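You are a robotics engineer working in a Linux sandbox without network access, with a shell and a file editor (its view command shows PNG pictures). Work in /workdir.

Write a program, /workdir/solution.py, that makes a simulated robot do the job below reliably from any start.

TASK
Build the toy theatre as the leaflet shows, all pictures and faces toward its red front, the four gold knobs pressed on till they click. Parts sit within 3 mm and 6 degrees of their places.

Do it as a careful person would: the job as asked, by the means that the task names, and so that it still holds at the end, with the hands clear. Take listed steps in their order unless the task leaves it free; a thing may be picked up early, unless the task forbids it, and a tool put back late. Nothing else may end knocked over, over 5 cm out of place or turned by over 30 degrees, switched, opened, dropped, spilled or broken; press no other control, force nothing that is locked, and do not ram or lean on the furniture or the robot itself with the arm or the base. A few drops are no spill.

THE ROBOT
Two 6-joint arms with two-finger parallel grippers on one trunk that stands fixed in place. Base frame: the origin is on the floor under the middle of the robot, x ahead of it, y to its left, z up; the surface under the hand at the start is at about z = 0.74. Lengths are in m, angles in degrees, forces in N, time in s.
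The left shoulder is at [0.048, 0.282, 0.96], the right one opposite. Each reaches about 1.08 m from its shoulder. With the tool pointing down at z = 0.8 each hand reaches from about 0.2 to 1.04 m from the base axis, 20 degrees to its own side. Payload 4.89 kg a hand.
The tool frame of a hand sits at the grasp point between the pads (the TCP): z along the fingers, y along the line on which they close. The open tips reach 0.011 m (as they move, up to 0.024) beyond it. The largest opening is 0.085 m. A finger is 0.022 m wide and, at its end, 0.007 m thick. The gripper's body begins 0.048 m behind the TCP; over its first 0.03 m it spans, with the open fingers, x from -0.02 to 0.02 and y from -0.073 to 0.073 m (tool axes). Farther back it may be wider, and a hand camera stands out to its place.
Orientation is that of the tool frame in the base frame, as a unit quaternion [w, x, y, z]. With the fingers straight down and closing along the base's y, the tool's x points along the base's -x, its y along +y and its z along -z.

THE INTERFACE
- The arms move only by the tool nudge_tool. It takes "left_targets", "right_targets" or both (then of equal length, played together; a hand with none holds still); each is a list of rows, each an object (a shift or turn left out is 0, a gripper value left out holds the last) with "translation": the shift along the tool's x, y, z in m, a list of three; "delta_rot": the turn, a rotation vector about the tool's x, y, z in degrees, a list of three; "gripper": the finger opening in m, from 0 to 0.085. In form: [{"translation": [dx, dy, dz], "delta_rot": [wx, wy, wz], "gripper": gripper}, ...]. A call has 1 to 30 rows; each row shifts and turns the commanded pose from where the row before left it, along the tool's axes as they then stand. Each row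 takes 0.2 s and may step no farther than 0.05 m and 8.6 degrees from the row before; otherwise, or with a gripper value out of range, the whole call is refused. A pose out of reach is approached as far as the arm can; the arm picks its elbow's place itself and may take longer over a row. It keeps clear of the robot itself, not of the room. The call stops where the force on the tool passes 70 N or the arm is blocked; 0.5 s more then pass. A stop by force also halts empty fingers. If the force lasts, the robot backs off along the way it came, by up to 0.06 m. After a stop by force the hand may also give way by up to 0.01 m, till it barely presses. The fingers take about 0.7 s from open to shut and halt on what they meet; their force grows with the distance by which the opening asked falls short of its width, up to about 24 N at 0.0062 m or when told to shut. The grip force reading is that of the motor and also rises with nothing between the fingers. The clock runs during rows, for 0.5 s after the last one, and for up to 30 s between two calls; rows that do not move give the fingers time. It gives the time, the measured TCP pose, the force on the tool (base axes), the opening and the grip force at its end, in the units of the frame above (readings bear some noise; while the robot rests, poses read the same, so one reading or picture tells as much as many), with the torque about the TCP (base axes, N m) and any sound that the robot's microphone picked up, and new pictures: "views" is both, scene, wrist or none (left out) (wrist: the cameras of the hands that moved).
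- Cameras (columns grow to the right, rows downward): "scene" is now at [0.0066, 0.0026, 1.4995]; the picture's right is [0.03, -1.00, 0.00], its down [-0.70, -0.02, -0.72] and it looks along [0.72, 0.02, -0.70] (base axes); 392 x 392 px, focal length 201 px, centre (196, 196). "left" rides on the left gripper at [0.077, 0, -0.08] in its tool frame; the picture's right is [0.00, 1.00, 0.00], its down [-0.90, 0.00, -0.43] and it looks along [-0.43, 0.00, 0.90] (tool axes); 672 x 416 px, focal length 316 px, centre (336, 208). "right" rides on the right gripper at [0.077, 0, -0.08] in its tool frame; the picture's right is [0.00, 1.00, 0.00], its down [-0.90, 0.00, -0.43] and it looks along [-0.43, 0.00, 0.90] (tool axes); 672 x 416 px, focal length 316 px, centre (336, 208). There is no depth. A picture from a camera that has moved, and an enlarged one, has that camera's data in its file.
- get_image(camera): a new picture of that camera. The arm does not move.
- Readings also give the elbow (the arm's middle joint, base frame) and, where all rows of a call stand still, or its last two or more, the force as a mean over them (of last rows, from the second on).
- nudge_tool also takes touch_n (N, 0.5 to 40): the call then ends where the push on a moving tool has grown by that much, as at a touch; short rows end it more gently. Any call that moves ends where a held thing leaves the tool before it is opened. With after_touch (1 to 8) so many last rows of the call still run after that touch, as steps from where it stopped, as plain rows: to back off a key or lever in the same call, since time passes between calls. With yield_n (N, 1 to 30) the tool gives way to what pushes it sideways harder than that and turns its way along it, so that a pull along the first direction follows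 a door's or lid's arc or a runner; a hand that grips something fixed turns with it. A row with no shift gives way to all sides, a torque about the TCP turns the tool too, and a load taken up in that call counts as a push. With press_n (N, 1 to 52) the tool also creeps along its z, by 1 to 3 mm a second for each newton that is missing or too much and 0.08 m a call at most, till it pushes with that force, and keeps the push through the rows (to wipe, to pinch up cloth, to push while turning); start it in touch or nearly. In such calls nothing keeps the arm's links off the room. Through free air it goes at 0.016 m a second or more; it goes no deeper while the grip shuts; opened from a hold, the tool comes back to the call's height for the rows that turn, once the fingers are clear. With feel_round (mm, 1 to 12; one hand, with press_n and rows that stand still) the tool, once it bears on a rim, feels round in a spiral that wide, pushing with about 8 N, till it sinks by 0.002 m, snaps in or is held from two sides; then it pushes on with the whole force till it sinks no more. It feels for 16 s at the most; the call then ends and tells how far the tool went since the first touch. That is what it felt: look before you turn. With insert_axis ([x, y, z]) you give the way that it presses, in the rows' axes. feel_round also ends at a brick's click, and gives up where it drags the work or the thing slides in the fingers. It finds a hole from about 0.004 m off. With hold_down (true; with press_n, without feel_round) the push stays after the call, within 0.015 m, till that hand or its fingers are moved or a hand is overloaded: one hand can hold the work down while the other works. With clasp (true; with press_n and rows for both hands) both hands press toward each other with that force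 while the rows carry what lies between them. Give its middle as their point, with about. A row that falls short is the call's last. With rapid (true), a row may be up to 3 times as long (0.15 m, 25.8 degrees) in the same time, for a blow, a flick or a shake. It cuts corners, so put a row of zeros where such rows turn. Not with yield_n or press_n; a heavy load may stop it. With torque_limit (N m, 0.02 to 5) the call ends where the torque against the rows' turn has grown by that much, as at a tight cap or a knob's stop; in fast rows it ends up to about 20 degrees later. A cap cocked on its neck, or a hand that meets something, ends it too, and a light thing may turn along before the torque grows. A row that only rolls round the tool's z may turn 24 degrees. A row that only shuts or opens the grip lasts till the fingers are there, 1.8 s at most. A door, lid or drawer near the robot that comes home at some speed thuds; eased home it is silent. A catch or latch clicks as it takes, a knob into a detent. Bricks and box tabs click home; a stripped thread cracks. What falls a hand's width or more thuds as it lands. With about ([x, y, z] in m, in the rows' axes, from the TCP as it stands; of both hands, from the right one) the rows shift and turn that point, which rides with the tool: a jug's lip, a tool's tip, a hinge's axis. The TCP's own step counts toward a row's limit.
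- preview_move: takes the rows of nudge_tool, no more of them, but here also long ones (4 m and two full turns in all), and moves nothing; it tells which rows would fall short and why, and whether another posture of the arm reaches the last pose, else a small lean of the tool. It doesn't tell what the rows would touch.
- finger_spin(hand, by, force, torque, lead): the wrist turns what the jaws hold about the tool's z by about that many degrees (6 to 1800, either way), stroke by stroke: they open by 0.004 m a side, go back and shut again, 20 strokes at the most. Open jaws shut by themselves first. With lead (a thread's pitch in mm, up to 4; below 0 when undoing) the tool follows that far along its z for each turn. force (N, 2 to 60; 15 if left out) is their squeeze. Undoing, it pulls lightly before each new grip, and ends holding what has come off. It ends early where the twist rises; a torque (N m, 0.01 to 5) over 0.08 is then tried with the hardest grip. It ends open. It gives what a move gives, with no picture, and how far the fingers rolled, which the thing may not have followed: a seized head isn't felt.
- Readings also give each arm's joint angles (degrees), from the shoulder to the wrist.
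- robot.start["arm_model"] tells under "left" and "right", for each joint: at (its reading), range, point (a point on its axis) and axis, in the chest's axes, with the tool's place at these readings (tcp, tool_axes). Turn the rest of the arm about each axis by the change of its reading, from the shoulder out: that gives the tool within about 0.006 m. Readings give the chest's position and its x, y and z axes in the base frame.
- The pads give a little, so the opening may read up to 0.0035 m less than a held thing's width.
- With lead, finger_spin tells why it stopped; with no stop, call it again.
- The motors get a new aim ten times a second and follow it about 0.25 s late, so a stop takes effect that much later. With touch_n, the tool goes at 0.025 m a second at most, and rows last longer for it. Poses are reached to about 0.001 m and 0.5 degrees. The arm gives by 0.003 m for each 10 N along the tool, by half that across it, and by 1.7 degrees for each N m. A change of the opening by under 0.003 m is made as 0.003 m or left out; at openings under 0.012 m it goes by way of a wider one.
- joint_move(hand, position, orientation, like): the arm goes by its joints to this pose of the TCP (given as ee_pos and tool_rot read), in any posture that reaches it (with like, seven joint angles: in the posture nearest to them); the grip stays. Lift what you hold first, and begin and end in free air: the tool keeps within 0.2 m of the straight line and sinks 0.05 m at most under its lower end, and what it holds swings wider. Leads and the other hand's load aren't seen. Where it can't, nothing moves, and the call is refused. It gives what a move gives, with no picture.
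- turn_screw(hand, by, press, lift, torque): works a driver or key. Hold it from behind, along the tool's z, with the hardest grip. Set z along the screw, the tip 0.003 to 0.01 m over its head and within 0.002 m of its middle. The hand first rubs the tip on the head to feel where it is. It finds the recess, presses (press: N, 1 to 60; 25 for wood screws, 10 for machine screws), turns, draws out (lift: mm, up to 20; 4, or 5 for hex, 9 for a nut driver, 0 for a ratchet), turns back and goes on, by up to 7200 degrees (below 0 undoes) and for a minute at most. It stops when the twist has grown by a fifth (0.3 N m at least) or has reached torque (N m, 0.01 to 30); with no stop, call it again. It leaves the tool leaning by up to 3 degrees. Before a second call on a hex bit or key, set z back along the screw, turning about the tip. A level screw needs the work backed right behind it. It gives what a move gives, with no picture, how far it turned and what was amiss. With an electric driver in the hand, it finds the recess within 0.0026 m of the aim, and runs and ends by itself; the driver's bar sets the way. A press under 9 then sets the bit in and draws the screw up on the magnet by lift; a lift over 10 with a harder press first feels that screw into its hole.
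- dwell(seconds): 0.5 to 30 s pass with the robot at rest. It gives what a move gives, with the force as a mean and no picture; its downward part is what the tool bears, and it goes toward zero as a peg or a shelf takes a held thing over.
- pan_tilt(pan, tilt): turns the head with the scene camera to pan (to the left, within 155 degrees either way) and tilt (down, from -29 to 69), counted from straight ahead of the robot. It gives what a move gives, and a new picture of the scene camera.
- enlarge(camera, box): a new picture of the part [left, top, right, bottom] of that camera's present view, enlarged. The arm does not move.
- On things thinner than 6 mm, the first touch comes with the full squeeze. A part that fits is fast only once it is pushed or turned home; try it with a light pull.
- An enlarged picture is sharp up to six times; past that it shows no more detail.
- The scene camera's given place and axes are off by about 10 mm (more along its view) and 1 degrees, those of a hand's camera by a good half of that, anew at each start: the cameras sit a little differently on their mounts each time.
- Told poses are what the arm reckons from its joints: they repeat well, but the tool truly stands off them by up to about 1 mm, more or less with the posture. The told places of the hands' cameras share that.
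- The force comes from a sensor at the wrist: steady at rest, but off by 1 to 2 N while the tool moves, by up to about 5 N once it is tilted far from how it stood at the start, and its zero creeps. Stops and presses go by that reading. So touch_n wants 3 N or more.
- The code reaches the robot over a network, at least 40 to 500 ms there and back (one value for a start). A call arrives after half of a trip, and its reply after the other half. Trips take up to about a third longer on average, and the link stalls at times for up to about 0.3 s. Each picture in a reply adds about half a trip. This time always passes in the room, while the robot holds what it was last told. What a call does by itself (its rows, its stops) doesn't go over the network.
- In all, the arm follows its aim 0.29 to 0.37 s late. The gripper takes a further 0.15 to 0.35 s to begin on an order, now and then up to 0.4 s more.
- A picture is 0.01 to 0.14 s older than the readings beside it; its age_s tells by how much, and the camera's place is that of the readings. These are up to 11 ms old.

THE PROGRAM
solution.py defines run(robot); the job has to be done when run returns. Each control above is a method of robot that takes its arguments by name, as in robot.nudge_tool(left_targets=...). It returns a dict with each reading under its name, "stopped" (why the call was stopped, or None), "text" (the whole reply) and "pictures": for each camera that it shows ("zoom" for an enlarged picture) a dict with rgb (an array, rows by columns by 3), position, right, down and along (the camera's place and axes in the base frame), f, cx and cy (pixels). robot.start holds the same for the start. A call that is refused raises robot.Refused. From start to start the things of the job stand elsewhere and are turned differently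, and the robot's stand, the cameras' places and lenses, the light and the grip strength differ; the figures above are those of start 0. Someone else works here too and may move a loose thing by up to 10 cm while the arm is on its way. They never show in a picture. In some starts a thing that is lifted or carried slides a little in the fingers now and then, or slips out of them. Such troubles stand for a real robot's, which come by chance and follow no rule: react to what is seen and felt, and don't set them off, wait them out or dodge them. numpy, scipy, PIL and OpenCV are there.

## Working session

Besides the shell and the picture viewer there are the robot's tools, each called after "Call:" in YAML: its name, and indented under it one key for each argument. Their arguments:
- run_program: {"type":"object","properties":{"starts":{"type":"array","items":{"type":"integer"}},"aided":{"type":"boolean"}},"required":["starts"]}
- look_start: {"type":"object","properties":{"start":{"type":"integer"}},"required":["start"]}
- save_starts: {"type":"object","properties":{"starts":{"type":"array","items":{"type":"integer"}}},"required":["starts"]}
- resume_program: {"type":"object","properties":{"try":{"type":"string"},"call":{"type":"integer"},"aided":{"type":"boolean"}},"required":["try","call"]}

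Start 0 reads:
time_s: 0.0
left_ee_pos: [0.5877, 0.2406, 1.0656]
left_tool_rot: [0.0, 0.0, 1.0, 0.0]
left_contact_force: [0.0, 0.0, 0.0]
left_moment: [0.0, 0.0, 0.0]
left_gripper_width: 0.0852
left_gripper_force: 0.0
left_joint angles: [4.8, 7.5, 0.0, 93.3, 100.9, 90.0, 4.9]
left_elbow: [0.115, 0.408, 1.381]
right_ee_pos: [0.5123, -0.3406, 1.0703]
right_tool_rot: [0.0, 0.0, 1.0, 0.0]
right_contact_force: [0.0, 0.0, 0.0]
right_moment: [0.0, 0.0, 0.0]
right_gripper_width: 0.0852
right_gripper_force: 0.1
right_joint angles: [-7.0, -6.3, 0.0, 106.6, 100.3, 90.0, -7.0]
right_elbow: [0.0149, -0.4069, 1.3818]
chest position: [-0.0001, -0.0001, 0.96]
chest axes: [[1.0, 0.0, 0.0], [0.0, 1.0, 0.0], [0.0, 0.0, 1.0]]
head pan, tilt: [1.6, 44.3]
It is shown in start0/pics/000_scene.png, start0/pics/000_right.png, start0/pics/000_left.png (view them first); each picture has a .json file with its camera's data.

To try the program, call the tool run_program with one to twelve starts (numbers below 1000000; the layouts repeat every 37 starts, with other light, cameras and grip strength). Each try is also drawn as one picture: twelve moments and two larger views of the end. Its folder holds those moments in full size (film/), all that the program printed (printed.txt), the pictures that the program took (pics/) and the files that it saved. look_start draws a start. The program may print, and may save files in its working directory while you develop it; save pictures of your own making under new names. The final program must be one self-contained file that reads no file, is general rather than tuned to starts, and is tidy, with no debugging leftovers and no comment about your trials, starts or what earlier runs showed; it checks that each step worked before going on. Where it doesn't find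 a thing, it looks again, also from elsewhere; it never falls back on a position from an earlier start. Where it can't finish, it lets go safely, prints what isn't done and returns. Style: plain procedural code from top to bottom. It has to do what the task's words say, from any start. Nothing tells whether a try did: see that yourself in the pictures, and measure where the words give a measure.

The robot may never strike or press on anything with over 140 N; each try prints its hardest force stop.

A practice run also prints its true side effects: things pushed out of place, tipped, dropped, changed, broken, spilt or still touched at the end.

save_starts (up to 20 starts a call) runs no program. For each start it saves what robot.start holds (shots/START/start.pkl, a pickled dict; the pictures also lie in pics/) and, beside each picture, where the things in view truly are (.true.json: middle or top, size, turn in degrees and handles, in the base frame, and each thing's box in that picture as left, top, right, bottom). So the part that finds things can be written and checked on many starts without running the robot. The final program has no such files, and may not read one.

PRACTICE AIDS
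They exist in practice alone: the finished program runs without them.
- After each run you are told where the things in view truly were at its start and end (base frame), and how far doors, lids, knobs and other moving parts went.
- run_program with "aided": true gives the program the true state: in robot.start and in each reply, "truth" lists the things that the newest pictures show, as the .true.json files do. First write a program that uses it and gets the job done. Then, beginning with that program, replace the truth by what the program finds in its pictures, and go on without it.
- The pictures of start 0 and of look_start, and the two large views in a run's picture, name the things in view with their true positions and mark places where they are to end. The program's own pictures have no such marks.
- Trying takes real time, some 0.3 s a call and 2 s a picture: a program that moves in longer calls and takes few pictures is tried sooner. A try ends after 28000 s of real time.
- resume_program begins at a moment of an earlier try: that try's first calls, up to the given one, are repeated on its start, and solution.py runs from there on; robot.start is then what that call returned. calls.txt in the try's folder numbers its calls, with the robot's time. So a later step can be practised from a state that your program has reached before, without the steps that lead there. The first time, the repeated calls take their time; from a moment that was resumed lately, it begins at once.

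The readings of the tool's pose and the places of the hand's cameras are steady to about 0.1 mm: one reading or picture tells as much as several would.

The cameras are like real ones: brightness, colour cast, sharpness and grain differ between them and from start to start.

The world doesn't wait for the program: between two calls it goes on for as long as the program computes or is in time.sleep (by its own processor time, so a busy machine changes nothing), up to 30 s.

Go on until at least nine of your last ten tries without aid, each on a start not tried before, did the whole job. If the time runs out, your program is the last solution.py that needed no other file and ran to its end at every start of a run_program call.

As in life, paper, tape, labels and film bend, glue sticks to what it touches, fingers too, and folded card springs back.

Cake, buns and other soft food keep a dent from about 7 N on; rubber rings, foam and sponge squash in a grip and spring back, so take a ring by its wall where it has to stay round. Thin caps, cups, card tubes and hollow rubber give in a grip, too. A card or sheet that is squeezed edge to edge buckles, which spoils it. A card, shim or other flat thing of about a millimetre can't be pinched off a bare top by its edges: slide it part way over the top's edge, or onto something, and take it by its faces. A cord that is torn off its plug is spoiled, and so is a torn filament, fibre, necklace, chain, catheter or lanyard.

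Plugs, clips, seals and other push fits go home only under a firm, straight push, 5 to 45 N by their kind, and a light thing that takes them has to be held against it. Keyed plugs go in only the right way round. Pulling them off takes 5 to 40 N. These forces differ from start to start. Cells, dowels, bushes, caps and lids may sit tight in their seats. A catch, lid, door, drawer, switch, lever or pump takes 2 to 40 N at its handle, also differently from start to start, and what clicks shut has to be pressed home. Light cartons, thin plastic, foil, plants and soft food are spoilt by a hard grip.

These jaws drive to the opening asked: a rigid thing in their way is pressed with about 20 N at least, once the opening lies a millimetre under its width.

```bash
cd /workdir; ls -laR . | head -50; cat start0/pics/*.json; nproc; free -g
```

```text
.:
total 16
drwxr-xr-x  4 agent agent 4096 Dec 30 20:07 .
drwxr-xr-x 22 root  root  4096 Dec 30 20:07 ..
drwxr-xr-x  2 agent agent 4096 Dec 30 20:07 pics
drwxr-xr-x  3 agent agent 4096 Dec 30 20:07 start0

./pics:
total 8
drwxr-xr-x 2 agent agent 4096 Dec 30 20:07 .
drwxr-xr-x 4 agent agent 4096 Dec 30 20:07 ..

./start0:
total 12
drwxr-xr-x 3 agent agent 4096 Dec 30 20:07 .
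drwxr-xr-x 4 agent agent 4096 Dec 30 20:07 ..
drwxr-xr-x 2 agent agent 4096 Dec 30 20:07 pics

./start0/pics:
total 1084
drwxr-xr-x 2 agent agent   4096 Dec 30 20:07 .
drwxr-xr-x 3 agent agent   4096 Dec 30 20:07 ..
-rw-r--r-- 1 agent agent    196 Jan  1  1970 000_left.json
-rw-r--r-- 1 agent agent 409290 Jan  1  1970 000_left.png
-rw-r--r-- 1 agent agent    196 Jan  1  1970 000_right.json
-rw-r--r-- 1 agent agent 411648 Jan  1  1970 000_right.png
-rw-r--r-- 1 agent agent    197 Jan  1  1970 000_scene.json
-rw-r--r-- 1 agent agent 263824 Jan  1  1970 000_scene.png
{"position": [0.5122, 0.2415, 1.1455], "right": [-0.0019, 1.0, -0.0002], "down": [0.9022, 0.0018, 0.4314], "along": [0.4314, 0.0006, -0.9022], "f": 316.3, "cx": 336.0, "cy": 208.0, "age_s": 0.039}{"position": [0.4363, -0.3411, 1.1506], "right": [-0.0018, 1.0, 0.0001], "down": [0.9024, 0.0015, 0.4309], "along": [0.4309, 0.0009, -0.9024], "f": 316.3, "cx": 336.0, "cy": 208.0, "age_s": 0.027}{"position": [0.0066, 0.0026, 1.4995], "right": [0.0278, -0.9996, 0.0], "down": [-0.698, -0.0194, -0.7158], "along": [0.7155, 0.0199, -0.6983], "f": 200.6, "cx": 196.0, "cy": 196.0, "age_s": 0.028}2
               total        used        free      shared  buff/cache   available
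Mem:               3           0           3           0           0           3
Swap:              0           0           0
```

View /workdir/start0/pics/000_scene.png

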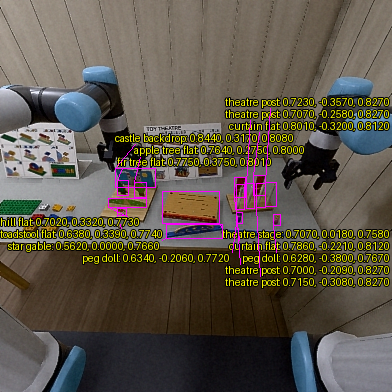

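View /workdir/start0/pics/000_right.png

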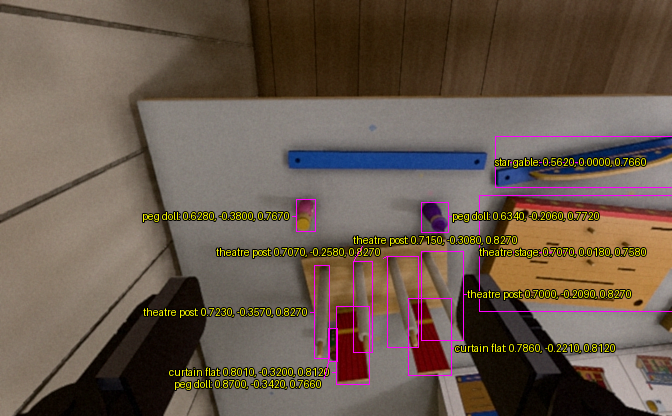

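View /workdir/start0/pics/000_left.png

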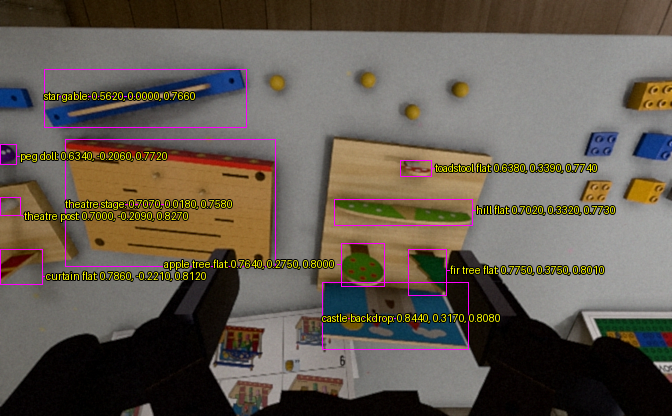

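Call:
save_starts:
  starts: [0,1,2,3,4,5,6,7,8,9,10,11,12,13,14,15,16,17,18,19]

```text
shots/0: start.pkl, pics/000_scene.true.json, pics/000_right.true.json, pics/000_left.true.json
shots/1: start.pkl, pics/000_scene.true.json, pics/000_right.true.json, pics/000_left.true.json
shots/2: start.pkl, pics/000_scene.true.json, pics/000_right.true.json, pics/000_left.true.json
shots/3: start.pkl, pics/000_scene.true.json, pics/000_right.true.json, pics/000_left.true.json
shots/4: start.pkl, pics/000_scene.true.json, pics/000_right.true.json, pics/000_left.true.json
shots/5: start.pkl, pics/000_scene.true.json, pics/000_right.true.json, pics/000_left.true.json
shots/6: start.pkl, pics/000_scene.true.json, pics/000_right.true.json, pics/000_left.true.json
shots/7: start.pkl, pics/000_scene.true.json, pics/000_right.true.json, pics/000_left.true.json
shots/8: start.pkl, pics/000_scene.true.json, pics/000_right.true.json, pics/000_left.true.json
shots/9: start.pkl, pics/000_scene.true.json, pics/000_right.true.json, pics/000_left.true.json
shots/10: start.pkl, pics/000_scene.true.json, pics/000_right.true.json, pics/000_left.true.json
shots/11: start.pkl, pics/000_scene.true.json, pics/000_right.true.json, pics/000_left.true.json
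shots/12: start.pkl, pics/000_scene.true.json, pics/000_right.true.json, pics/000_left.true.json
shots/13: start.pkl, pics/000_scene.true.json, pics/000_right.true.json, pics/000_left.true.json
shots/14: start.pkl, pics/000_scene.true.json, pics/000_right.true.json, pics/000_left.true.json
shots/15: start.pkl, pics/000_scene.true.json, pics/000_right.true.json, pics/000_left.true.json
shots/16: start.pkl, pics/000_scene.true.json, pics/000_right.true.json, pics/000_left.true.json
shots/17: start.pkl, pics/000_scene.true.json, pics/000_right.true.json, pics/000_left.true.json
shots/18: start.pkl, pics/000_scene.true.json, pics/000_right.true.json, pics/000_left.true.json
shots/19: start.pkl, pics/000_scene.true.json, pics/000_right.true.json, pics/000_left.true.json
```

Call:
look_start:
  start: 1

```text
time_s: 0.0
left_ee_pos: [0.6645, 0.2971, 1.0144]
left_tool_rot: [0.0, 0.0, 1.0, 0.0]
left_contact_force: [0.0, 0.0, 0.0]
left_moment: [0.0, 0.0, 0.0]
left_gripper_width: 0.0853
left_gripper_force: 0.0
left_joint angles: [-1.0, 17.2, 0.0, 89.0, 106.3, 90.0, -1.1]
left_elbow: [0.186, 0.4152, 1.3661]
right_ee_pos: [0.5695, -0.2424, 1.0412]
right_tool_rot: [0.0, 0.0, 1.0, 0.0]
right_contact_force: [0.0, 0.0, 0.0]
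right_moment: [0.0, 0.0, 0.0]
right_gripper_width: 0.0853
right_gripper_force: 0.1
right_joint angles: [4.8, 5.9, 0.0, 98.8, 104.7, 90.0, 4.8]
right_elbow: [0.1033, -0.4089, 1.3829]
chest position: [0.0001, 0.0001, 0.9599]
chest axes: [[1.0, 0.0, 0.0], [0.0, 1.0, 0.0], [0.0, 0.0, 1.0]]
head pan, tilt: [-3.2, 46.9]
pictures: runs/002_start1/pics/000_scene.png, runs/002_start1/pics/000_right.png, runs/002_start1/pics/000_left.png
```

```bash
cd /workdir; cat shots/0/pics/000_scene.true.json; echo; cat shots/0/pics/000_left.true.json; echo; cat shots/0/pics/000_right.true.json; python3 -c "
import pickle
d=pickle.load(open('shots/0/start.pkl','rb'))
for k,v in d.items():
    if k=='pictures':
        for c,p in v.items(): print(c,{a:(b if a!='rgb' else b.shape) for a,b in p.items()})
    else: print(k,v)
"; python3 -V; python3 -c "import cv2, numpy, scipy; print(cv2.__version__, numpy.__version__, scipy.__version__)"; pip list 2>/dev/null
```

```text
{"time_s": 0.0, "things": [{"name": "theatre stage", "centre": [0.707, 0.018, 0.758], "size": [0.26, 0.16, 0.036], "yaw": -96.0, "tilt": 0, "foot_top_z": [0.74, 0.776], "box": [162, 191, 219, 223]}, {"name": "toadstool flat", "centre": [0.638, 0.339, 0.774], "size": [0.038, 0.004, 0.055], "yaw": -96.0, "tilt": 0, "foot_top_z": [0.746, 0.801], "box": [117, 208, 126, 215]}, {"name": "hill flat", "centre": [0.702, 0.332, 0.773], "size": [0.19, 0.004, 0.054], "yaw": -96.0, "tilt": 0, "foot_top_z": [0.746, 0.8], "box": [108, 198, 146, 207]}, {"name": "fir tree flat", "centre": [0.775, 0.375, 0.801], "size": [0.056, 0.004, 0.11], "yaw": -96.0, "tilt": 2, "foot_top_z": [0.746, 0.857], "box": [117, 180, 128, 195]}, {"name": "apple tree flat", "centre": [0.764, 0.275, 0.8], "size": [0.056, 0.004, 0.108], "yaw": -96.0, "tilt": 3, "foot_top_z":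 [0.746, 0.854], "box": [134, 182, 146, 197]}, {"name": "castle backdrop", "centre": [0.844, 0.317, 0.808], "size": [0.19, 0.004, 0.124], "yaw": -96.0, "tilt": 3, "foot_top_z": [0.746, 0.87], "box": [115, 168, 155, 187]}, {"name": "curtain flat", "centre": [0.786, -0.221, 0.812], "size": [0.04, 0.004, 0.132], "yaw": -81.0, "tilt": 3, "foot_top_z": [0.746, 0.878], "box": [234, 177, 245, 197]}, {"name": "curtain flat", "centre": [0.801, -0.32, 0.812], "size": [0.04, 0.004, 0.132], "yaw": -81.0, "tilt": 3, "foot_top_z": [0.746, 0.878], "box": [253, 175, 265, 195]}, {"name": "peg doll", "centre": [0.628, -0.38, 0.767], "size": [0.024, 0.024, 0.055], "yaw": -161.0, "tilt": 0, "foot_top_z": [0.74, 0.795], "box": [273, 214, 280, 225]}, {"name": "peg doll", "centre": [0.634, -0.206, 0.772], "size": [0.024, 0.024, 0.064], "yaw": -160.0, "tilt": 0, "foot_top_z": [0.74, 0.804], "box": [236, 212, 242, 223]}, {"name": "peg doll", "centre": [0.87, -0.342, 0.766], "size": [0.024, 0.024, 0.052], "yaw": -72.0, "tilt": 0, "foot_top_z": [0.74, 0.792]}, {"name": "theatre post", "centre": [0.7, -0.209, 0.827], "size": [0.014, 0.014, 0.163], "yaw": -81.0, "tilt": 0, "foot_top_z": [0.746, 0.909], "box": [236, 184, 244, 209]}, {"name": "theatre post", "centre": [0.707, -0.258, 0.827], "size": [0.014, 0.014, 0.163], "yaw": -81.0, "tilt": 0, "foot_top_z": [0.746, 0.909], "box": [246, 183, 254, 208]}, {"name": "theatre post", "centre": [0.715, -0.308, 0.827], "size": [0.014, 0.014, 0.163], "yaw": -81.0, "tilt": 0, "foot_top_z": [0.746, 0.909], "box": [256, 183, 265, 207]}, {"name": "theatre post", "centre": [0.723, -0.357, 0.827], "size": [0.014, 0.014, 0.163], "yaw": -81.0, "tilt": 0, "foot_top_z": [0.746, 0.909], "box": [265, 182, 276, 206]}, {"name": "star gable", "centre": [0.562, 0.0, 0.766],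 "size": [0.254, 0.022, 0.052], "yaw": -79.0, "tilt": 0, "foot_top_z": [0.74, 0.792], "box": [166, 224, 222, 238]}]}
{"time_s": 0.0, "things": [{"name": "theatre stage", "centre": [0.707, 0.018, 0.758], "size": [0.26, 0.16, 0.036], "yaw": -96.0, "tilt": 0, "foot_top_z": [0.74, 0.776], "box": [65, 139, 275, 266]}, {"name": "toadstool flat", "centre": [0.638, 0.339, 0.774], "size": [0.038, 0.004, 0.055], "yaw": -96.0, "tilt": 0, "foot_top_z": [0.746, 0.801], "box": [400, 160, 431, 176]}, {"name": "hill flat", "centre": [0.702, 0.332, 0.773], "size": [0.19, 0.004, 0.054], "yaw": -96.0, "tilt": 0, "foot_top_z": [0.746, 0.8], "box": [334, 199, 472, 225]}, {"name": "fir tree flat", "centre": [0.775, 0.375, 0.801], "size": [0.056, 0.004, 0.11], "yaw": -96.0, "tilt": 2, "foot_top_z": [0.746, 0.857], "box": [408, 249, 446, 295]}, {"name": "apple tree flat", "centre": [0.764, 0.275, 0.8], "size": [0.056, 0.004, 0.108], "yaw": -96.0, "tilt": 3, "foot_top_z": [0.746, 0.854], "box": [341, 243, 384, 286]}, {"name": "castle backdrop", "centre": [0.844, 0.317, 0.808], "size": [0.19, 0.004, 0.124], "yaw": -96.0, "tilt": 3, "foot_top_z": [0.746, 0.87], "box": [322, 282, 468, 349]}, {"name": "curtain flat", "centre": [0.786, -0.221, 0.812], "size": [0.04, 0.004, 0.132], "yaw": -81.0, "tilt": 3, "foot_top_z": [0.746, 0.878], "box": [0, 249, 42, 284]}, {"name": "curtain flat", "centre": [0.801, -0.32, 0.812], "size": [0.04, 0.004, 0.132], "yaw": -81.0, "tilt": 3, "foot_top_z": [0.746, 0.878]}, {"name": "peg doll", "centre": [0.628, -0.38, 0.767], "size": [0.024, 0.024, 0.055], "yaw": -161.0, "tilt": 0, "foot_top_z": [0.74, 0.795]}, {"name": "peg doll", "centre": [0.634, -0.206, 0.772], "size": [0.024, 0.024, 0.064], "yaw": -160.0, "tilt": 0, "foot_top_z": [0.74, 0.804], "box": [0, 144, 16, 164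]}, {"name": "peg doll", "centre": [0.87, -0.342, 0.766], "size": [0.024, 0.024, 0.052], "yaw": -72.0, "tilt": 0, "foot_top_z": [0.74, 0.792]}, {"name": "theatre post", "centre": [0.7, -0.209, 0.827], "size": [0.014, 0.014, 0.163], "yaw": -81.0, "tilt": 0, "foot_top_z": [0.746, 0.909], "box": [0, 197, 20, 215]}, {"name": "theatre post", "centre": [0.707, -0.258, 0.827], "size": [0.014, 0.014, 0.163], "yaw": -81.0, "tilt": 0, "foot_top_z": [0.746, 0.909]}, {"name": "theatre post", "centre": [0.715, -0.308, 0.827], "size": [0.014, 0.014, 0.163], "yaw": -81.0, "tilt": 0, "foot_top_z": [0.746, 0.909]}, {"name": "theatre post", "centre": [0.723, -0.357, 0.827], "size": [0.014, 0.014, 0.163], "yaw": -81.0, "tilt": 0, "foot_top_z": [0.746, 0.909]}, {"name": "star gable", "centre": [0.562, 0.0, 0.766], "size": [0.254, 0.022, 0.052], "yaw": -79.0, "tilt": 0, "foot_top_z": [0.74, 0.792], "box": [44, 69, 246, 127]}]}
{"time_s": 0.0, "things": [{"name": "theatre stage", "centre": [0.707, 0.018, 0.758], "size": [0.26, 0.16, 0.036], "yaw": -96.0, "tilt": 0, "foot_top_z": [0.74, 0.776], "box": [479, 195, 672, 311]}, {"name": "toadstool flat", "centre": [0.638, 0.339, 0.774], "size": [0.038, 0.004, 0.055], "yaw": -96.0, "tilt": 0, "foot_top_z": [0.746, 0.801]}, {"name": "hill flat", "centre": [0.702, 0.332, 0.773], "size": [0.19, 0.004, 0.054], "yaw": -96.0, "tilt": 0, "foot_top_z": [0.746, 0.8]}, {"name": "fir tree flat", "centre": [0.775, 0.375, 0.801], "size": [0.056, 0.004, 0.11], "yaw": -96.0, "tilt": 2, "foot_top_z": [0.746, 0.857]}, {"name": "apple tree flat", "centre": [0.764, 0.275, 0.8], "size": [0.056, 0.004, 0.108], "yaw": -96.0, "tilt": 3, "foot_top_z": [0.746, 0.854]}, {"name": "castle backdrop", "centre": [0.844, 0.317, 0.808], "size": [0.19, 0.004, 0.124], "yaw": -96.0,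 "tilt": 3, "foot_top_z": [0.746, 0.87]}, {"name": "curtain flat", "centre": [0.786, -0.221, 0.812], "size": [0.04, 0.004, 0.132], "yaw": -81.0, "tilt": 3, "foot_top_z": [0.746, 0.878], "box": [408, 298, 451, 375]}, {"name": "curtain flat", "centre": [0.801, -0.32, 0.812], "size": [0.04, 0.004, 0.132], "yaw": -81.0, "tilt": 3, "foot_top_z": [0.746, 0.878], "box": [336, 306, 369, 384]}, {"name": "peg doll", "centre": [0.628, -0.38, 0.767], "size": [0.024, 0.024, 0.055], "yaw": -161.0, "tilt": 0, "foot_top_z": [0.74, 0.795], "box": [296, 199, 315, 231]}, {"name": "peg doll", "centre": [0.634, -0.206, 0.772], "size": [0.024, 0.024, 0.064], "yaw": -160.0, "tilt": 0, "foot_top_z": [0.74, 0.804], "box": [421, 202, 448, 232]}, {"name": "peg doll", "centre": [0.87, -0.342, 0.766], "size": [0.024, 0.024, 0.052], "yaw": -72.0, "tilt": 0, "foot_top_z": [0.74, 0.792], "box": [328, 328, 337, 361]}, {"name": "theatre post", "centre": [0.7, -0.209, 0.827], "size": [0.014, 0.014, 0.163], "yaw": -81.0, "tilt": 0, "foot_top_z": [0.746, 0.909], "box": [421, 251, 463, 340]}, {"name": "theatre post", "centre": [0.707, -0.258, 0.827], "size": [0.014, 0.014, 0.163], "yaw": -81.0, "tilt": 0, "foot_top_z": [0.746, 0.909], "box": [387, 256, 418, 347]}, {"name": "theatre post", "centre": [0.715, -0.308, 0.827], "size": [0.014, 0.014, 0.163], "yaw": -81.0, "tilt": 0, "foot_top_z": [0.746, 0.909], "box": [353, 261, 372, 352]}, {"name": "theatre post", "centre": [0.723, -0.357, 0.827], "size": [0.014, 0.014, 0.163], "yaw": -81.0, "tilt": 0, "foot_top_z": [0.746, 0.909], "box": [314, 265, 329, 358]}, {"name": "star gable", "centre": [0.562, 0.0, 0.766], "size": [0.254, 0.022, 0.052], "yaw": -79.0, "tilt": 0, "foot_top_z": [0.74, 0.792], "box": [495, 136, 672, 187]}]}stopped None
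text time_s: 0.0
left_ee_pos: [0.5877, 0.2406, 1.0656]
left_tool_rot: [0.0, 0.0, 1.0, 0.0]
left_contact_force: [0.0, 0.0, 0.0]
left_moment: [0.0, 0.0, 0.0]
left_gripper_width: 0.0852
left_gripper_force: 0.0
left_joint angles: [4.8, 7.5, 0.0, 93.3, 100.9, 90.0, 4.9]
left_elbow: [0.115, 0.408, 1.381]
right_ee_pos: [0.5123, -0.3406, 1.0703]
right_tool_rot: [0.0, 0.0, 1.0, 0.0]
right_contact_force: [0.0, 0.0, 0.0]
right_moment: [0.0, 0.0, 0.0]
right_gripper_width: 0.0852
right_gripper_force: 0.1
right_joint angles: [-7.0, -6.3, 0.0, 106.6, 100.3, 90.0, -7.0]
right_elbow: [0.0149, -0.4069, 1.3818]
chest position: [-0.0001, -0.0001, 0.96]
chest axes: [[1.0, 0.0, 0.0], [0.0, 1.0, 0.0], [0.0, 0.0, 1.0]]
head pan, tilt: [1.6, 44.3]
time_s 0.0
left_ee_pos [0.5877, 0.2406, 1.0656]
left_tool_rot [0.0, 0.0, 1.0, 0.0]
left_contact_force [0.0, 0.0, 0.0]
left_moment [0.0, 0.0, 0.0]
left_gripper_width 0.0852
left_gripper_force 0.0
left_joint angles [4.8, 7.5, 0.0, 93.3, 100.9, 90.0, 4.9]
left_elbow [0.115, 0.408, 1.381]
right_ee_pos [0.5123, -0.3406, 1.0703]
right_tool_rot [0.0, 0.0, 1.0, 0.0]
right_contact_force [0.0, 0.0, 0.0]
right_moment [0.0, 0.0, 0.0]
right_gripper_width 0.0852
right_gripper_force 0.1
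right_joint angles [-7.0, -6.3, 0.0, 106.6, 100.3, 90.0, -7.0]
right_elbow [0.0149, -0.4069, 1.3818]
chest position [-0.0001, -0.0001, 0.96]
chest axes [[1.0, 0.0, 0.0], [0.0, 1.0, 0.0], [0.0, 0.0, 1.0]]
head pan, tilt [1.6, 44.3]
scene {'position': array([0.0066, 0.0026, 1.4995]), 'right': array([ 0.0278, -0.9996,  0.    ]), 'down': array([-0.698 , -0.0194, -0.7158]), 'along': array([ 0.7155,  0.0199, -0.6983]), 'f': 200.6, 'cx': 196.0, 'cy': 196.0, 'age_s': 0.028, 'rgb': (392, 392, 3)}
right {'position': array([ 0.4363, -0.3411,  1.1506]), 'right': array([-1.8e-03,  1.0e+00,  1.0e-04]), 'down': array([0.9024, 0.0015, 0.4309]), 'along': array([ 4.309e-01,  9.000e-04, -9.024e-01]), 'f': 316.3, 'cx': 336.0, 'cy': 208.0, 'age_s': 0.027, 'rgb': (416, 672, 3)}
left {'position': array([0.5122, 0.2415, 1.1455]), 'right': array([-1.9e-03,  1.0e+00, -2.0e-04]), 'down': array([0.9022, 0.0018, 0.4314]), 'along': array([ 4.314e-01,  6.000e-04, -9.022e-01]), 'f': 316.3, 'cx': 336.0, 'cy': 208.0, 'age_s': 0.039, 'rgb': (416, 672, 3)}
arm_model {'left': {'at': [4.85, 7.55, 0.0, 93.31, 100.89, 89.98, 4.89], 'range': [[-170.0, 170.0], [-95.0, 112.0], [0.0, 0.0], [2.0, 164.0], [-66.0, 273.0], [-170.0, 170.0], [-175.0, 175.0]], 'point': [[0.06, 0.42, 0.0], [0.0483, 0.2825, 0.0], [0.0483, 0.2825, 0.0], [0.115, 0.4083, 0.4213], [0.4986, 0.3758, 0.3475], [0.4879, 0.2492, 0.3475], [0.5876, 0.2407, 0.2475]], 'axis': [[0.0, 0.0, -1.0], [0.0845, 0.9964, 0.0], [0.0, 0.0, 0.0], [0.0845, 0.9964, 0.0], [-0.0845, -0.9964, 0.0], [0.9964, -0.0845, 0.0007], [-0.0006, 0.0004, 1.0]], 'slides': [False, False, False, False, False, False, False], 'tcp': [0.5877, 0.2407, 0.1055], 'tool_axes': [[-1.0, -0.0008, -0.0006], [-0.0008, 1.0, -0.0004], [0.0006, -0.0004, -1.0]]}, 'right': {'at': [-6.98, -6.27, 0.0, 106.57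, 100.31, 90.0, -7.01], 'range': [[-170.0, 170.0], [-95.0, 112.0], [0.0, 0.0], [2.0, 164.0], [-66.0, 273.0], [-170.0, 170.0], [-175.0, 175.0]], 'point': [[0.06, -0.42, 0.0], [0.0768, -0.283, 0.0], [0.0768, -0.283, 0.0], [0.0148, -0.4074, 0.4225], [0.3976, -0.4543, 0.3524], [0.413, -0.3282, 0.3524], [0.5123, -0.3404, 0.2524]], 'axis': [[0.0, 0.0, 1.0], [0.1215, 0.9926, 0.0], [0.0, 0.0, 0.0], [0.1215, 0.9926, 0.0], [-0.1215, -0.9926, 0.0], [-0.9926, 0.1215, -0.0002], [0.0002, 0.0, -1.0]], 'slides': [False, False, False, False, False, False, False], 'tcp': [0.5123, -0.3404, 0.1103], 'tool_axes': [[-1.0, -0.0006, -0.0002], [-0.0006, 1.0, 0.0], [0.0002, 0.0, -1.0]]}}
Python 3.13.15
4.12.0 2.3.5 1.16.1
```

View /workdir/runs/002_start1/pics/000_scene.png

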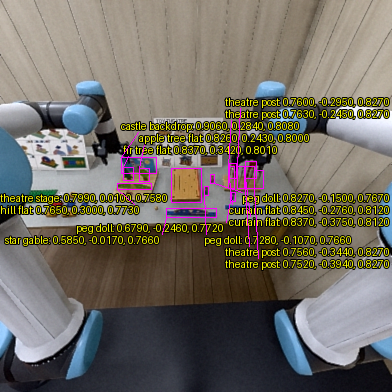

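View /workdir/shots/0/pics/000_scene.png

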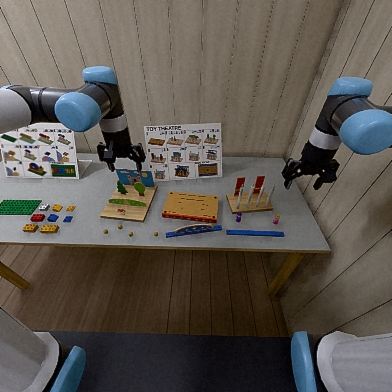

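```bash
cd /workdir; cat > solution.py <<'EOF'
import numpy as np
from PIL import Image
def run(robot):
    def save(r,name,cam='zoom'):
        Image.fromarray(r['pictures'][cam]['rgb']).save(name+'.png')
        print(name, {k:(v if k!='rgb' else v.shape) for k,v in r['pictures'][cam].items()})
    r=robot.enlarge(camera='scene',box=[140,118,226,184]); save(r,'leaf')
    print(r['text'])
    r=robot.enlarge(camera='scene',box=[143,122,186,155]); save(r,'leaf_a')
    r=robot.enlarge(camera='scene',box=[183,122,226,155]); save(r,'leaf_b')
    r=robot.enlarge(camera='scene',box=[143,148,186,181]); save(r,'leaf_c')
    r=robot.enlarge(camera='scene',box=[183,148,226,181]); save(r,'leaf_d')
    r=robot.enlarge(camera='scene',box=[95,160,165,240]); save(r,'rackl')
    r=robot.enlarge(camera='scene',box=[155,180,230,245]); save(r,'stage')
    r=robot.enlarge(camera='scene',box=[220,170,295,245]); save(r,'rackr')
    r=robot.enlarge(camera='left',box=[60,120,290,280]); save(r,'stage_l')
    r=robot.enlarge(camera='left',box=[310,120,500,360]); save(r,'rack_l')
    r=robot.enlarge(camera='right',box=[280,190,480,400]); save(r,'rack_r')
EOF
python3 - <<'EOF'
import json,glob
for s in range(20):
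    th={}
    for c in ['scene','left','right']:
        for t in json.load(open(f'/workdir/shots/{s}/pics/000_{c}.true.json'))['things']:
            th[(t['name'],tuple(t['centre']))]=t
    print(s)
    for k,t in th.items():
        if t['name'] in('theatre stage','hill flat','star gable','peg doll') or t['name'] not in ('theatre post','curtain flat','toadstool flat','fir tree flat','apple tree flat','castle backdrop'): print('   ',t['name'],t['centre'],t['size'],t['yaw'])
EOF
```

```text
0
    theatre stage [0.707, 0.018, 0.758] [0.26, 0.16, 0.036] -96.0
    hill flat [0.702, 0.332, 0.773] [0.19, 0.004, 0.054] -96.0
    peg doll [0.628, -0.38, 0.767] [0.024, 0.024, 0.055] -161.0
    peg doll [0.634, -0.206, 0.772] [0.024, 0.024, 0.064] -160.0
    peg doll [0.87, -0.342, 0.766] [0.024, 0.024, 0.052] -72.0
    star gable [0.562, 0.0, 0.766] [0.254, 0.022, 0.052] -79.0
1
    theatre stage [0.799, 0.01, 0.758] [0.26, 0.16, 0.036] 0.0
    hill flat [0.765, 0.3, 0.773] [0.19, 0.004, 0.054] -96.0
    peg doll [0.827, -0.15, 0.767] [0.024, 0.024, 0.055] -96.0
    peg doll [0.679, -0.246, 0.772] [0.024, 0.024, 0.064] -67.0
    peg doll [0.728, -0.107, 0.766] [0.024, 0.024, 0.052] 38.0
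    star gable [0.585, -0.017, 0.766] [0.254, 0.022, 0.052] -94.0
2
    theatre stage [0.893, 0.047, 0.758] [0.26, 0.16, 0.036] 94.0
    hill flat [0.833, 0.322, 0.773] [0.19, 0.004, 0.054] -97.0
    peg doll [0.763, -0.276, 0.767] [0.024, 0.024, 0.055] -8.0
    peg doll [0.829, -0.33, 0.772] [0.024, 0.024, 0.064] 101.0
    peg doll [0.906, -0.136, 0.766] [0.024, 0.024, 0.052] -29.0
    star gable [0.718, -0.017, 0.766] [0.254, 0.022, 0.052] 65.0
3
    theatre stage [0.835, -0.005, 0.758] [0.26, 0.16, 0.036] 177.0
    hill flat [0.808, 0.336, 0.773] [0.19, 0.004, 0.054] -87.0
    peg doll [0.722, -0.454, 0.767] [0.024, 0.024, 0.055] -111.0
    peg doll [0.788, -0.414, 0.772] [0.024, 0.024, 0.064] 52.0
    peg doll [0.884, -0.427, 0.766] [0.024, 0.024, 0.052] 63.0
    star gable [0.653, 0.019, 0.766] [0.254, 0.022, 0.052] -99.0
4
    theatre stage [0.772, 0.027, 0.758] [0.26, 0.16, 0.036] -91.0
    hill flat [0.711, 0.358, 0.773] [0.19, 0.004, 0.054] -96.0
    peg doll [0.613, -0.05, 0.767] [0.024, 0.024, 0.055] -79.0
    peg doll [0.529, -0.277, 0.772] [0.024, 0.024, 0.064] 120.0
    peg doll [0.727, -0.443, 0.766] [0.024, 0.024, 0.052] 11.0
    star gable [0.541, 0.016, 0.766] [0.254, 0.022, 0.052] 81.0
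5
    theatre stage [0.698, 0.046, 0.758] [0.26, 0.16, 0.036] -91.0
    hill flat [0.68, 0.305, 0.773] [0.19, 0.004, 0.054] -90.0
    peg doll [0.831, -0.043, 0.767] [0.024, 0.024, 0.055] -177.0
    star gable [0.549, 0.041, 0.766] [0.254, 0.022, 0.052] -90.0
    back bar [0.533, -0.236, 0.745] [0.254, 0.022, 0.01] 98.0
    post knob [0.59, 0.455, 0.75] [0.018, 0.018, 0.02] 26.0
6
    theatre stage [0.552, 0.009, 0.758] [0.26, 0.16, 0.036] -83.0
    hill flat [0.496, 0.335, 0.773] [0.19, 0.004, 0.054] -97.0
    peg doll [0.765, -0.346, 0.767] [0.024, 0.024, 0.055] -17.0
    peg doll [0.351, -0.437, 0.772] [0.024, 0.024, 0.064] -32.0
    peg doll [0.373, -0.29, 0.766] [0.024, 0.024, 0.052] -48.0
    star gable [0.386, 0.032, 0.766] [0.254, 0.022, 0.052] -91.0
7
    theatre stage [0.894, 0.034, 0.758] [0.26, 0.16, 0.036] 102.0
    hill flat [0.853, 0.307, 0.773] [0.19, 0.004, 0.054] -93.0
    peg doll [0.715, -0.244, 0.767] [0.024, 0.024, 0.055] -161.0
    peg doll [0.857, -0.433, 0.766] [0.024, 0.024, 0.052] 94.0
    star gable [0.707, 0.042, 0.766] [0.254, 0.022, 0.052] -103.0
    back bar [0.763, -0.306, 0.745] [0.254, 0.022, 0.01] -90.0
8
    theatre stage [0.802, 0.018, 0.758] [0.26, 0.16, 0.036] -81.0
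    hill flat [0.79, 0.311, 0.773] [0.19, 0.004, 0.054] -96.0
    peg doll [0.781, -0.167, 0.767] [0.024, 0.024, 0.055] 36.0
    peg doll [0.65, -0.195, 0.772] [0.024, 0.024, 0.064] 146.0
    peg doll [0.954, -0.081, 0.766] [0.024, 0.024, 0.052] 86.0
    star gable [0.67, 0.02, 0.766] [0.254, 0.022, 0.052] -92.0
9
    theatre stage [0.569, 0.022, 0.758] [0.26, 0.16, 0.036] -111.0
    hill flat [0.488, 0.352, 0.773] [0.19, 0.004, 0.054] -107.0
    peg doll [0.783, -0.297, 0.767] [0.024, 0.024, 0.055] 19.0
    peg doll [0.414, -0.005, 0.772] [0.024, 0.024, 0.064] 166.0
    peg doll [0.335, -0.266, 0.766] [0.024, 0.024, 0.052] 75.0
    star gable [0.351, 0.015, 0.766] [0.254, 0.022, 0.052] -96.0
10
    theatre stage [0.849, 0.069, 0.758] [0.26, 0.16, 0.036] 4.0
    hill flat [0.792, 0.36, 0.773] [0.19, 0.004, 0.054] -104.0
    peg doll [0.819, -0.137, 0.767] [0.024, 0.024, 0.055] -28.0
    peg doll [0.937, -0.091, 0.772] [0.024, 0.024, 0.064] 132.0
    peg doll [0.758, -0.155, 0.766] [0.024, 0.024, 0.052] -128.0
    star gable [0.64, 0.066, 0.766] [0.254, 0.022, 0.052] -71.0
11
    theatre stage [0.852, 0.014, 0.758] [0.26, 0.16, 0.036] 175.0
    hill flat [0.808, 0.285, 0.773] [0.19, 0.004, 0.054] -102.0
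    peg doll [0.892, -0.155, 0.767] [0.024, 0.024, 0.055] 124.0
    peg doll [0.755, -0.121, 0.772] [0.024, 0.024, 0.064] 98.0
    peg doll [0.587, -0.132, 0.766] [0.024, 0.024, 0.052] -135.0
    star gable [0.668, -0.044, 0.766] [0.254, 0.022, 0.052] -91.0
12
    theatre stage [0.853, 0.015, 0.758] [0.26, 0.16, 0.036] -121.0
    hill flat [0.787, 0.331, 0.773] [0.19, 0.004, 0.054] -96.0
    peg doll [1.051, -0.287, 0.767] [0.024, 0.024, 0.055] -174.0
    peg doll [0.623, -0.087, 0.772] [0.024, 0.024, 0.064] -166.0
    peg doll [0.749, -0.353, 0.766] [0.024, 0.024, 0.052] 114.0
    star gable [0.671, 0.047, 0.766] [0.254, 0.022, 0.052] -92.0
13
    theatre stage [0.787, -0.027, 0.758] [0.26, 0.16, 0.036] 4.0
    hill flat [0.743, 0.258, 0.773] [0.19, 0.004, 0.054] -84.0
    peg doll [0.583, -0.29, 0.767] [0.024, 0.024, 0.055] 75.0
    peg doll [0.736, -0.47, 0.772] [0.024, 0.024, 0.064] -121.0
    peg doll [0.686, -0.493, 0.766] [0.024, 0.024, 0.052] -11.0
    star gable [0.601, -0.033, 0.766] [0.254, 0.022, 0.052] -89.0
14
    theatre stage [0.778, -0.087, 0.758] [0.26, 0.16, 0.036] -92.0
    hill flat [0.761, 0.199, 0.773] [0.19, 0.004, 0.054] -83.0
    peg doll [0.96, -0.089, 0.767] [0.024, 0.024, 0.055] 55.0
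    peg doll [0.682, -0.304, 0.772] [0.024, 0.024, 0.064] -166.0
    peg doll [0.656, -0.092, 0.766] [0.024, 0.024, 0.052] 119.0
    star gable [0.605, -0.038, 0.766] [0.254, 0.022, 0.052] -93.0
15
    theatre stage [0.738, 0.083, 0.758] [0.26, 0.16, 0.036] -180.0
    hill flat [0.708, 0.333, 0.773] [0.19, 0.004, 0.054] -97.0
    peg doll [0.728, -0.484, 0.767] [0.024, 0.024, 0.055] 135.0
    peg doll [0.813, -0.433, 0.772] [0.024, 0.024, 0.064] 92.0
    peg doll [0.615, -0.353, 0.766] [0.024, 0.024, 0.052] -90.0
    star gable [0.556, -0.004, 0.766] [0.254, 0.022, 0.052] -81.0
16
    theatre stage [0.884, -0.049, 0.758] [0.26, 0.16, 0.036] -4.0
    hill flat [0.847, 0.276, 0.773] [0.19, 0.004, 0.054] -103.0
    peg doll [0.897, 0.071, 0.767] [0.024, 0.024, 0.055] 95.0
    peg doll [1.029, -0.444, 0.772] [0.024, 0.024, 0.064] 109.0
    peg doll [0.778, -0.18, 0.766] [0.024, 0.024, 0.052] -40.0
    star gable [0.689, -0.21, 0.766] [0.254, 0.022, 0.052] 90.0
17
    theatre stage [0.766, 0.022, 0.758] [0.26, 0.16, 0.036] -142.0
    hill flat [0.757, 0.339, 0.773] [0.19, 0.004, 0.054] -96.0
    peg doll [0.676, -0.252, 0.767] [0.024, 0.024, 0.055] -101.0
    peg doll [0.749, -0.19, 0.772] [0.024, 0.024, 0.064] -36.0
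    peg doll [0.714, -0.325, 0.766] [0.024, 0.024, 0.052] -8.0
    star gable [0.565, -0.111, 0.766] [0.254, 0.022, 0.052] 85.0
18
    theatre stage [0.887, 0.024, 0.758] [0.26, 0.16, 0.036] -180.0
    hill flat [0.84, 0.329, 0.773] [0.19, 0.004, 0.054] -87.0
    peg doll [0.876, -0.43, 0.767] [0.024, 0.024, 0.055] -88.0
    peg doll [0.74, -0.156, 0.772] [0.024, 0.024, 0.064] -85.0
    peg doll [0.672, -0.157, 0.766] [0.024, 0.024, 0.052] -24.0
    star gable [0.72, 0.02, 0.766] [0.254, 0.022, 0.052] -92.0
19
    theatre stage [0.775, -0.029, 0.758] [0.26, 0.16, 0.036] -101.0
    hill flat [0.716, 0.287, 0.773] [0.19, 0.004, 0.054] -93.0
    peg doll [0.728, -0.434, 0.767] [0.024, 0.024, 0.055] -10.0
    peg doll [0.69, -0.28, 0.772] [0.024, 0.024, 0.064] 83.0
    peg doll [0.588, -0.166, 0.766] [0.024, 0.024, 0.052] 148.0
    star gable [0.578, 0.004, 0.766] [0.254, 0.022, 0.052] -118.0
```

Call:
run_program:
  starts: [0]
  aided: true

```text
start 0: the program ran to its end; ended at 2 s after 11 calls; force stops 0; side effects: none; picture: runs/003_start0/film.png
truly, at the start (base frame, m): theatre stage middle [0.707, 0.018, 0.758], turned -96.0 degrees; toadstool flat middle [0.638, 0.339, 0.774], turned -96.0 degrees; hill flat middle [0.702, 0.332, 0.773], turned -96.0 degrees; fir tree flat middle [0.775, 0.375, 0.801], turned -96.0 degrees; apple tree flat middle [0.764, 0.275, 0.8], turned -96.0 degrees; castle backdrop middle [0.844, 0.317, 0.808], turned -96.0 degrees; curtain flat middle [0.786, -0.221, 0.812], turned -81.0 degrees; curtain flat middle [0.801, -0.32, 0.812], turned -81.0 degrees; peg doll middle [0.628, -0.38, 0.767], turned -161.0 degrees; peg doll middle [0.634, -0.206, 0.772], turned -160.0 degrees; peg doll middle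 [0.87, -0.342, 0.766], turned -72.0 degrees; theatre post middle [0.7, -0.209, 0.827], turned -81.0 degrees; theatre post middle [0.707, -0.258, 0.827], turned -81.0 degrees; theatre post middle [0.715, -0.308, 0.827], turned -81.0 degrees; theatre post middle [0.723, -0.357, 0.827], turned -81.0 degrees; star gable middle [0.562, 0.0, 0.766], turned -79.0 degrees
truly, at the end (base frame, m): theatre stage middle [0.707, 0.018, 0.758], turned -96.0 degrees; toadstool flat middle [0.638, 0.339, 0.774], turned -96.0 degrees; hill flat middle [0.702, 0.332, 0.773], turned -96.0 degrees; fir tree flat middle [0.775, 0.375, 0.801], turned -96.0 degrees; apple tree flat middle [0.764, 0.275, 0.8], turned -96.0 degrees; castle backdrop middle [0.844, 0.317, 0.808], turned -96.0 degrees; curtain flat middle [0.786, -0.221, 0.812], turned -81.0 degrees; curtain flat middle [0.801, -0.32, 0.812], turned -81.0 degrees; peg doll middle [0.628, -0.38, 0.767], turned -161.0 degrees; peg doll middle [0.634, -0.206, 0.772], turned -160.0 degrees; peg doll middle [0.87, -0.342, 0.766], turned -72.0 degrees; theatre post middle [0.7, -0.209, 0.827], turned -81.0 degrees; theatre post middle [0.707, -0.258, 0.827], turned -81.0 degrees; theatre post middle [0.715, -0.308, 0.827], turned -81.0 degrees; theatre post middle [0.723, -0.357, 0.827], turned -81.0 degrees; star gable middle [0.562, 0.0, 0.766], turned -79.0 degrees
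55,  0.0199, -0.6983]), 'f': 1829.0, 'cx': 483.2, 'cy': 720.2, 'age_s': 0.017, 'rgb': (392, 392, 3)}
leaf_b {'position': array([0.0066, 0.0026, 1.4995]), 'right': array([ 0.0278, -0.9996,  0.    ]), 'down': array([-0.698 , -0.0194, -0.7158]), 'along': array([ 0.7155,  0.0199, -0.6983]), 'f': 1829.0, 'cx': 118.5, 'cy': 720.2, 'age_s': 0.019, 'rgb': (392, 392, 3)}
leaf_c {'position': array([0.0066, 0.0026, 1.4995]), 'right': array([ 0.0278, -0.9996,  0.    ]), 'down': array([-0.698 , -0.0194, -0.7158]), 'along': array([ 0.7155,  0.0199, -0.6983]), 'f': 1829.0, 'cx': 483.2, 'cy': 483.2, 'age_s': 0.035, 'rgb': (392, 392, 3)}
leaf_d {'position': array([0.0066, 0.0026, 1.4995]), 'right': array([ 0.0278, -0.9996,  0.    ]), 'down': array([-0.698 , -0.0194, -0.7158]), 'along': array([ 0.7155,  0.0199, -0.6983]), 'f': 1829.0, 'cx': 118.5, 'cy': 483.2, 'age_s': 0.028, 'rgb': (392, 392, 3)}
rackl {'position': array([0.0066, 0.0026, 1.4995]), 'right': array([ 0.0278, -0.9996,  0.    ]), 'down': array([-0.698 , -0.0194, -0.7158]), 'along': array([ 0.7155,  0.0199, -0.6983]), 'f': 983.1, 'cx': 519.4, 'cy': 176.4, 'age_s': 0.04, 'rgb': (392, 392, 3)}
stage {'position': array([0.0066, 0.0026, 1.4995]), 'right': array([ 0.0278, -0.9996,  0.    ]), 'down': array([-0.698 , -0.0194, -0.7158]), 'along': array([ 0.7155,  0.0199, -0.6983]), 'f': 1048.6, 'cx': 214.3, 'cy': 109.8, 'age_s': 0.023, 'rgb': (392, 392, 3)}
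rackr {'position': array([0.0066, 0.0026, 1.4995]), 'right': array([ 0.0278, -0.9996,  0.    ]), 'down': array([-0.698 , -0.0194, -0.7158]), 'along': array([ 0.7155,  0.0199, -0.6983]), 'f': 1048.6, 'cx': -125.4, 'cy': 135.9, 'age_s': 0.025, 'rgb': (392, 392, 3)}
stage_l {'position': array([0.5122, 0.2415, 1.1455]), 'right': array([-1.9e-03,  1.0e+00, -2.0e-04]), 'down': array([0.9022, 0.0018, 0.4313]), 'along': array([ 4.313e-01,  6.000e-04, -9.022e-01]), 'f': 822.5, 'cx': 754.6, 'cy': 228.8, 'age_s': 0.029, 'rgb': (416, 672, 3)}
rack_l {'position': array([0.5122, 0.2415, 1.1455]), 'right': array([-1.9e-03,  1.0e+00, -2.0e-04]), 'down': array([0.9022, 0.0018, 0.4313]), 'along': array([ 4.313e-01,  6.000e-04, -9.022e-01]), 'f': 548.3, 'cx': 216.4, 'cy': 152.5, 'age_s': 0.045, 'rgb': (416, 672, 3)}
rack_r {'position': array([ 0.4363, -0.3411,  1.1506]), 'right': array([-1.8e-03,  1.0e+00,  2.0e-04]), 'down': array([0.9024, 0.0015, 0.4309]), 'along': array([ 4.309e-01,  9.000e-04, -9.024e-01]), 'f': 626.7, 'cx': 248.8, 'cy': 35.7, 'age_s': 0.049, 'rgb': (416, 672, 3)}
```

```bash
cd /workdir/runs/003_start0; ls -R . | head -80; cat calls.txt; head -30 printed.txt
```

```text
.:
calls.txt
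film
film.png
leaf.png
leaf_a.png
leaf_b.png
leaf_c.png
leaf_d.png
pics
printed.txt
rack_l.png
rack_r.png
rackl.png
rackr.png
solution.py
stage.png
stage_l.png

./film:
00_0s.png
01_0s.png
02_0s.png
03_0s.png
04_0s.png
05_0s.png
06_2s.png
07_2s.png
08_2s.png
09_2s.png
10_2s.png
11_2s.png

./pics:
000_left.json
000_left.png
000_right.json
000_right.png
000_scene.json
000_scene.png
001_zoom.json
001_zoom.png
002_zoom.json
002_zoom.png
003_zoom.json
003_zoom.png
004_zoom.json
004_zoom.png
005_zoom.json
005_zoom.png
006_zoom.json
006_zoom.png
007_zoom.json
007_zoom.png
008_zoom.json
008_zoom.png
009_zoom.json
009_zoom.png
010_zoom.json
010_zoom.png
011_zoom.json
011_zoom.png
1 0.1 s enlarge
2 0.2 s enlarge
3 0.4 s enlarge
4 0.5 s enlarge
5 0.7 s enlarge
6 0.8 s enlarge
7 1.0 s enlarge
8 1.2 s enlarge
9 1.3 s enlarge
10 1.6 s enlarge
11 1.8 s enlarge
leaf {'position': array([0.0066, 0.0026, 1.4995]), 'right': array([ 0.0278, -0.9996,  0.    ]), 'down': array([-0.698 , -0.0194, -0.7158]), 'along': array([ 0.7155,  0.0199, -0.6983]), 'f': 914.5, 'cx': 255.3, 'cy': 401.1, 'age_s': 0.044, 'rgb': (392, 392, 3)}
4.56 times; it has an f, cx and cy of its own
leaf_a {'position': array([0.0066, 0.0026, 1.4995]), 'right': array([ 0.0278, -0.9996,  0.    ]), 'down': array([-0.698 , -0.0194, -0.7158]), 'along': array([ 0.7155,  0.0199, -0.6983]), 'f': 1829.0, 'cx': 483.2, 'cy': 720.2, 'age_s': 0.017, 'rgb': (392, 392, 3)}
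leaf_b {'position': array([0.0066, 0.0026, 1.4995]), 'right': array([ 0.0278, -0.9996,  0.    ]), 'down': array([-0.698 , -0.0194, -0.7158]), 'along': array([ 0.7155,  0.0199, -0.6983]), 'f': 1829.0, 'cx': 118.5, 'cy': 720.2, 'age_s': 0.019, 'rgb': (392, 392, 3)}
leaf_c {'position': array([0.0066, 0.0026, 1.4995]), 'right': array([ 0.0278, -0.9996,  0.    ]), 'down': array([-0.698 , -0.0194, -0.7158]), 'along': array([ 0.7155,  0.0199, -0.6983]), 'f': 1829.0, 'cx': 483.2, 'cy': 483.2, 'age_s': 0.035, 'rgb': (392, 392, 3)}
leaf_d {'position': array([0.0066, 0.0026, 1.4995]), 'right': array([ 0.0278, -0.9996,  0.    ]), 'down': array([-0.698 , -0.0194, -0.7158]), 'along': array([ 0.7155,  0.0199, -0.6983]), 'f': 1829.0, 'cx': 118.5, 'cy': 483.2, 'age_s': 0.028, 'rgb': (392, 392, 3)}
rackl {'position': array([0.0066, 0.0026, 1.4995]), 'right': array([ 0.0278, -0.9996,  0.    ]), 'down': array([-0.698 , -0.0194, -0.7158]), 'along': array([ 0.7155,  0.0199, -0.6983]), 'f': 983.1, 'cx': 519.4, 'cy': 176.4, 'age_s': 0.04, 'rgb': (392, 392, 3)}
stage {'position': array([0.0066, 0.0026, 1.4995]), 'right': array([ 0.0278, -0.9996,  0.    ]), 'down': array([-0.698 , -0.0194, -0.7158]), 'along': array([ 0.7155,  0.0199, -0.6983]), 'f': 1048.6, 'cx': 214.3, 'cy': 109.8, 'age_s': 0.023, 'rgb': (392, 392, 3)}
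rackr {'position': array([0.0066, 0.0026, 1.4995]), 'right': array([ 0.0278, -0.9996,  0.    ]), 'down': array([-0.698 , -0.0194, -0.7158]), 'along': array([ 0.7155,  0.0199, -0.6983]), 'f': 1048.6, 'cx': -125.4, 'cy': 135.9, 'age_s': 0.025, 'rgb': (392, 392, 3)}
stage_l {'position': array([0.5122, 0.2415, 1.1455]), 'right': array([-1.9e-03,  1.0e+00, -2.0e-04]), 'down': array([0.9022, 0.0018, 0.4313]), 'along': array([ 4.313e-01,  6.000e-04, -9.022e-01]), 'f': 822.5, 'cx': 754.6, 'cy': 228.8, 'age_s': 0.029, 'rgb': (416, 672, 3)}
rack_l {'position': array([0.5122, 0.2415, 1.1455]), 'right': array([-1.9e-03,  1.0e+00, -2.0e-04]), 'down': array([0.9022, 0.0018, 0.4313]), 'along': array([ 4.313e-01,  6.000e-04, -9.022e-01]), 'f': 548.3, 'cx': 216.4, 'cy': 152.5, 'age_s': 0.045, 'rgb': (416, 672, 3)}
rack_r {'position': array([ 0.4363, -0.3411,  1.1506]), 'right': array([-1.8e-03,  1.0e+00,  2.0e-04]), 'down': array([0.9024, 0.0015, 0.4309]), 'along': array([ 4.309e-01,  9.000e-04, -9.024e-01]), 'f': 626.7, 'cx': 248.8, 'cy': 35.7, 'age_s': 0.049, 'rgb': (416, 672, 3)}
```

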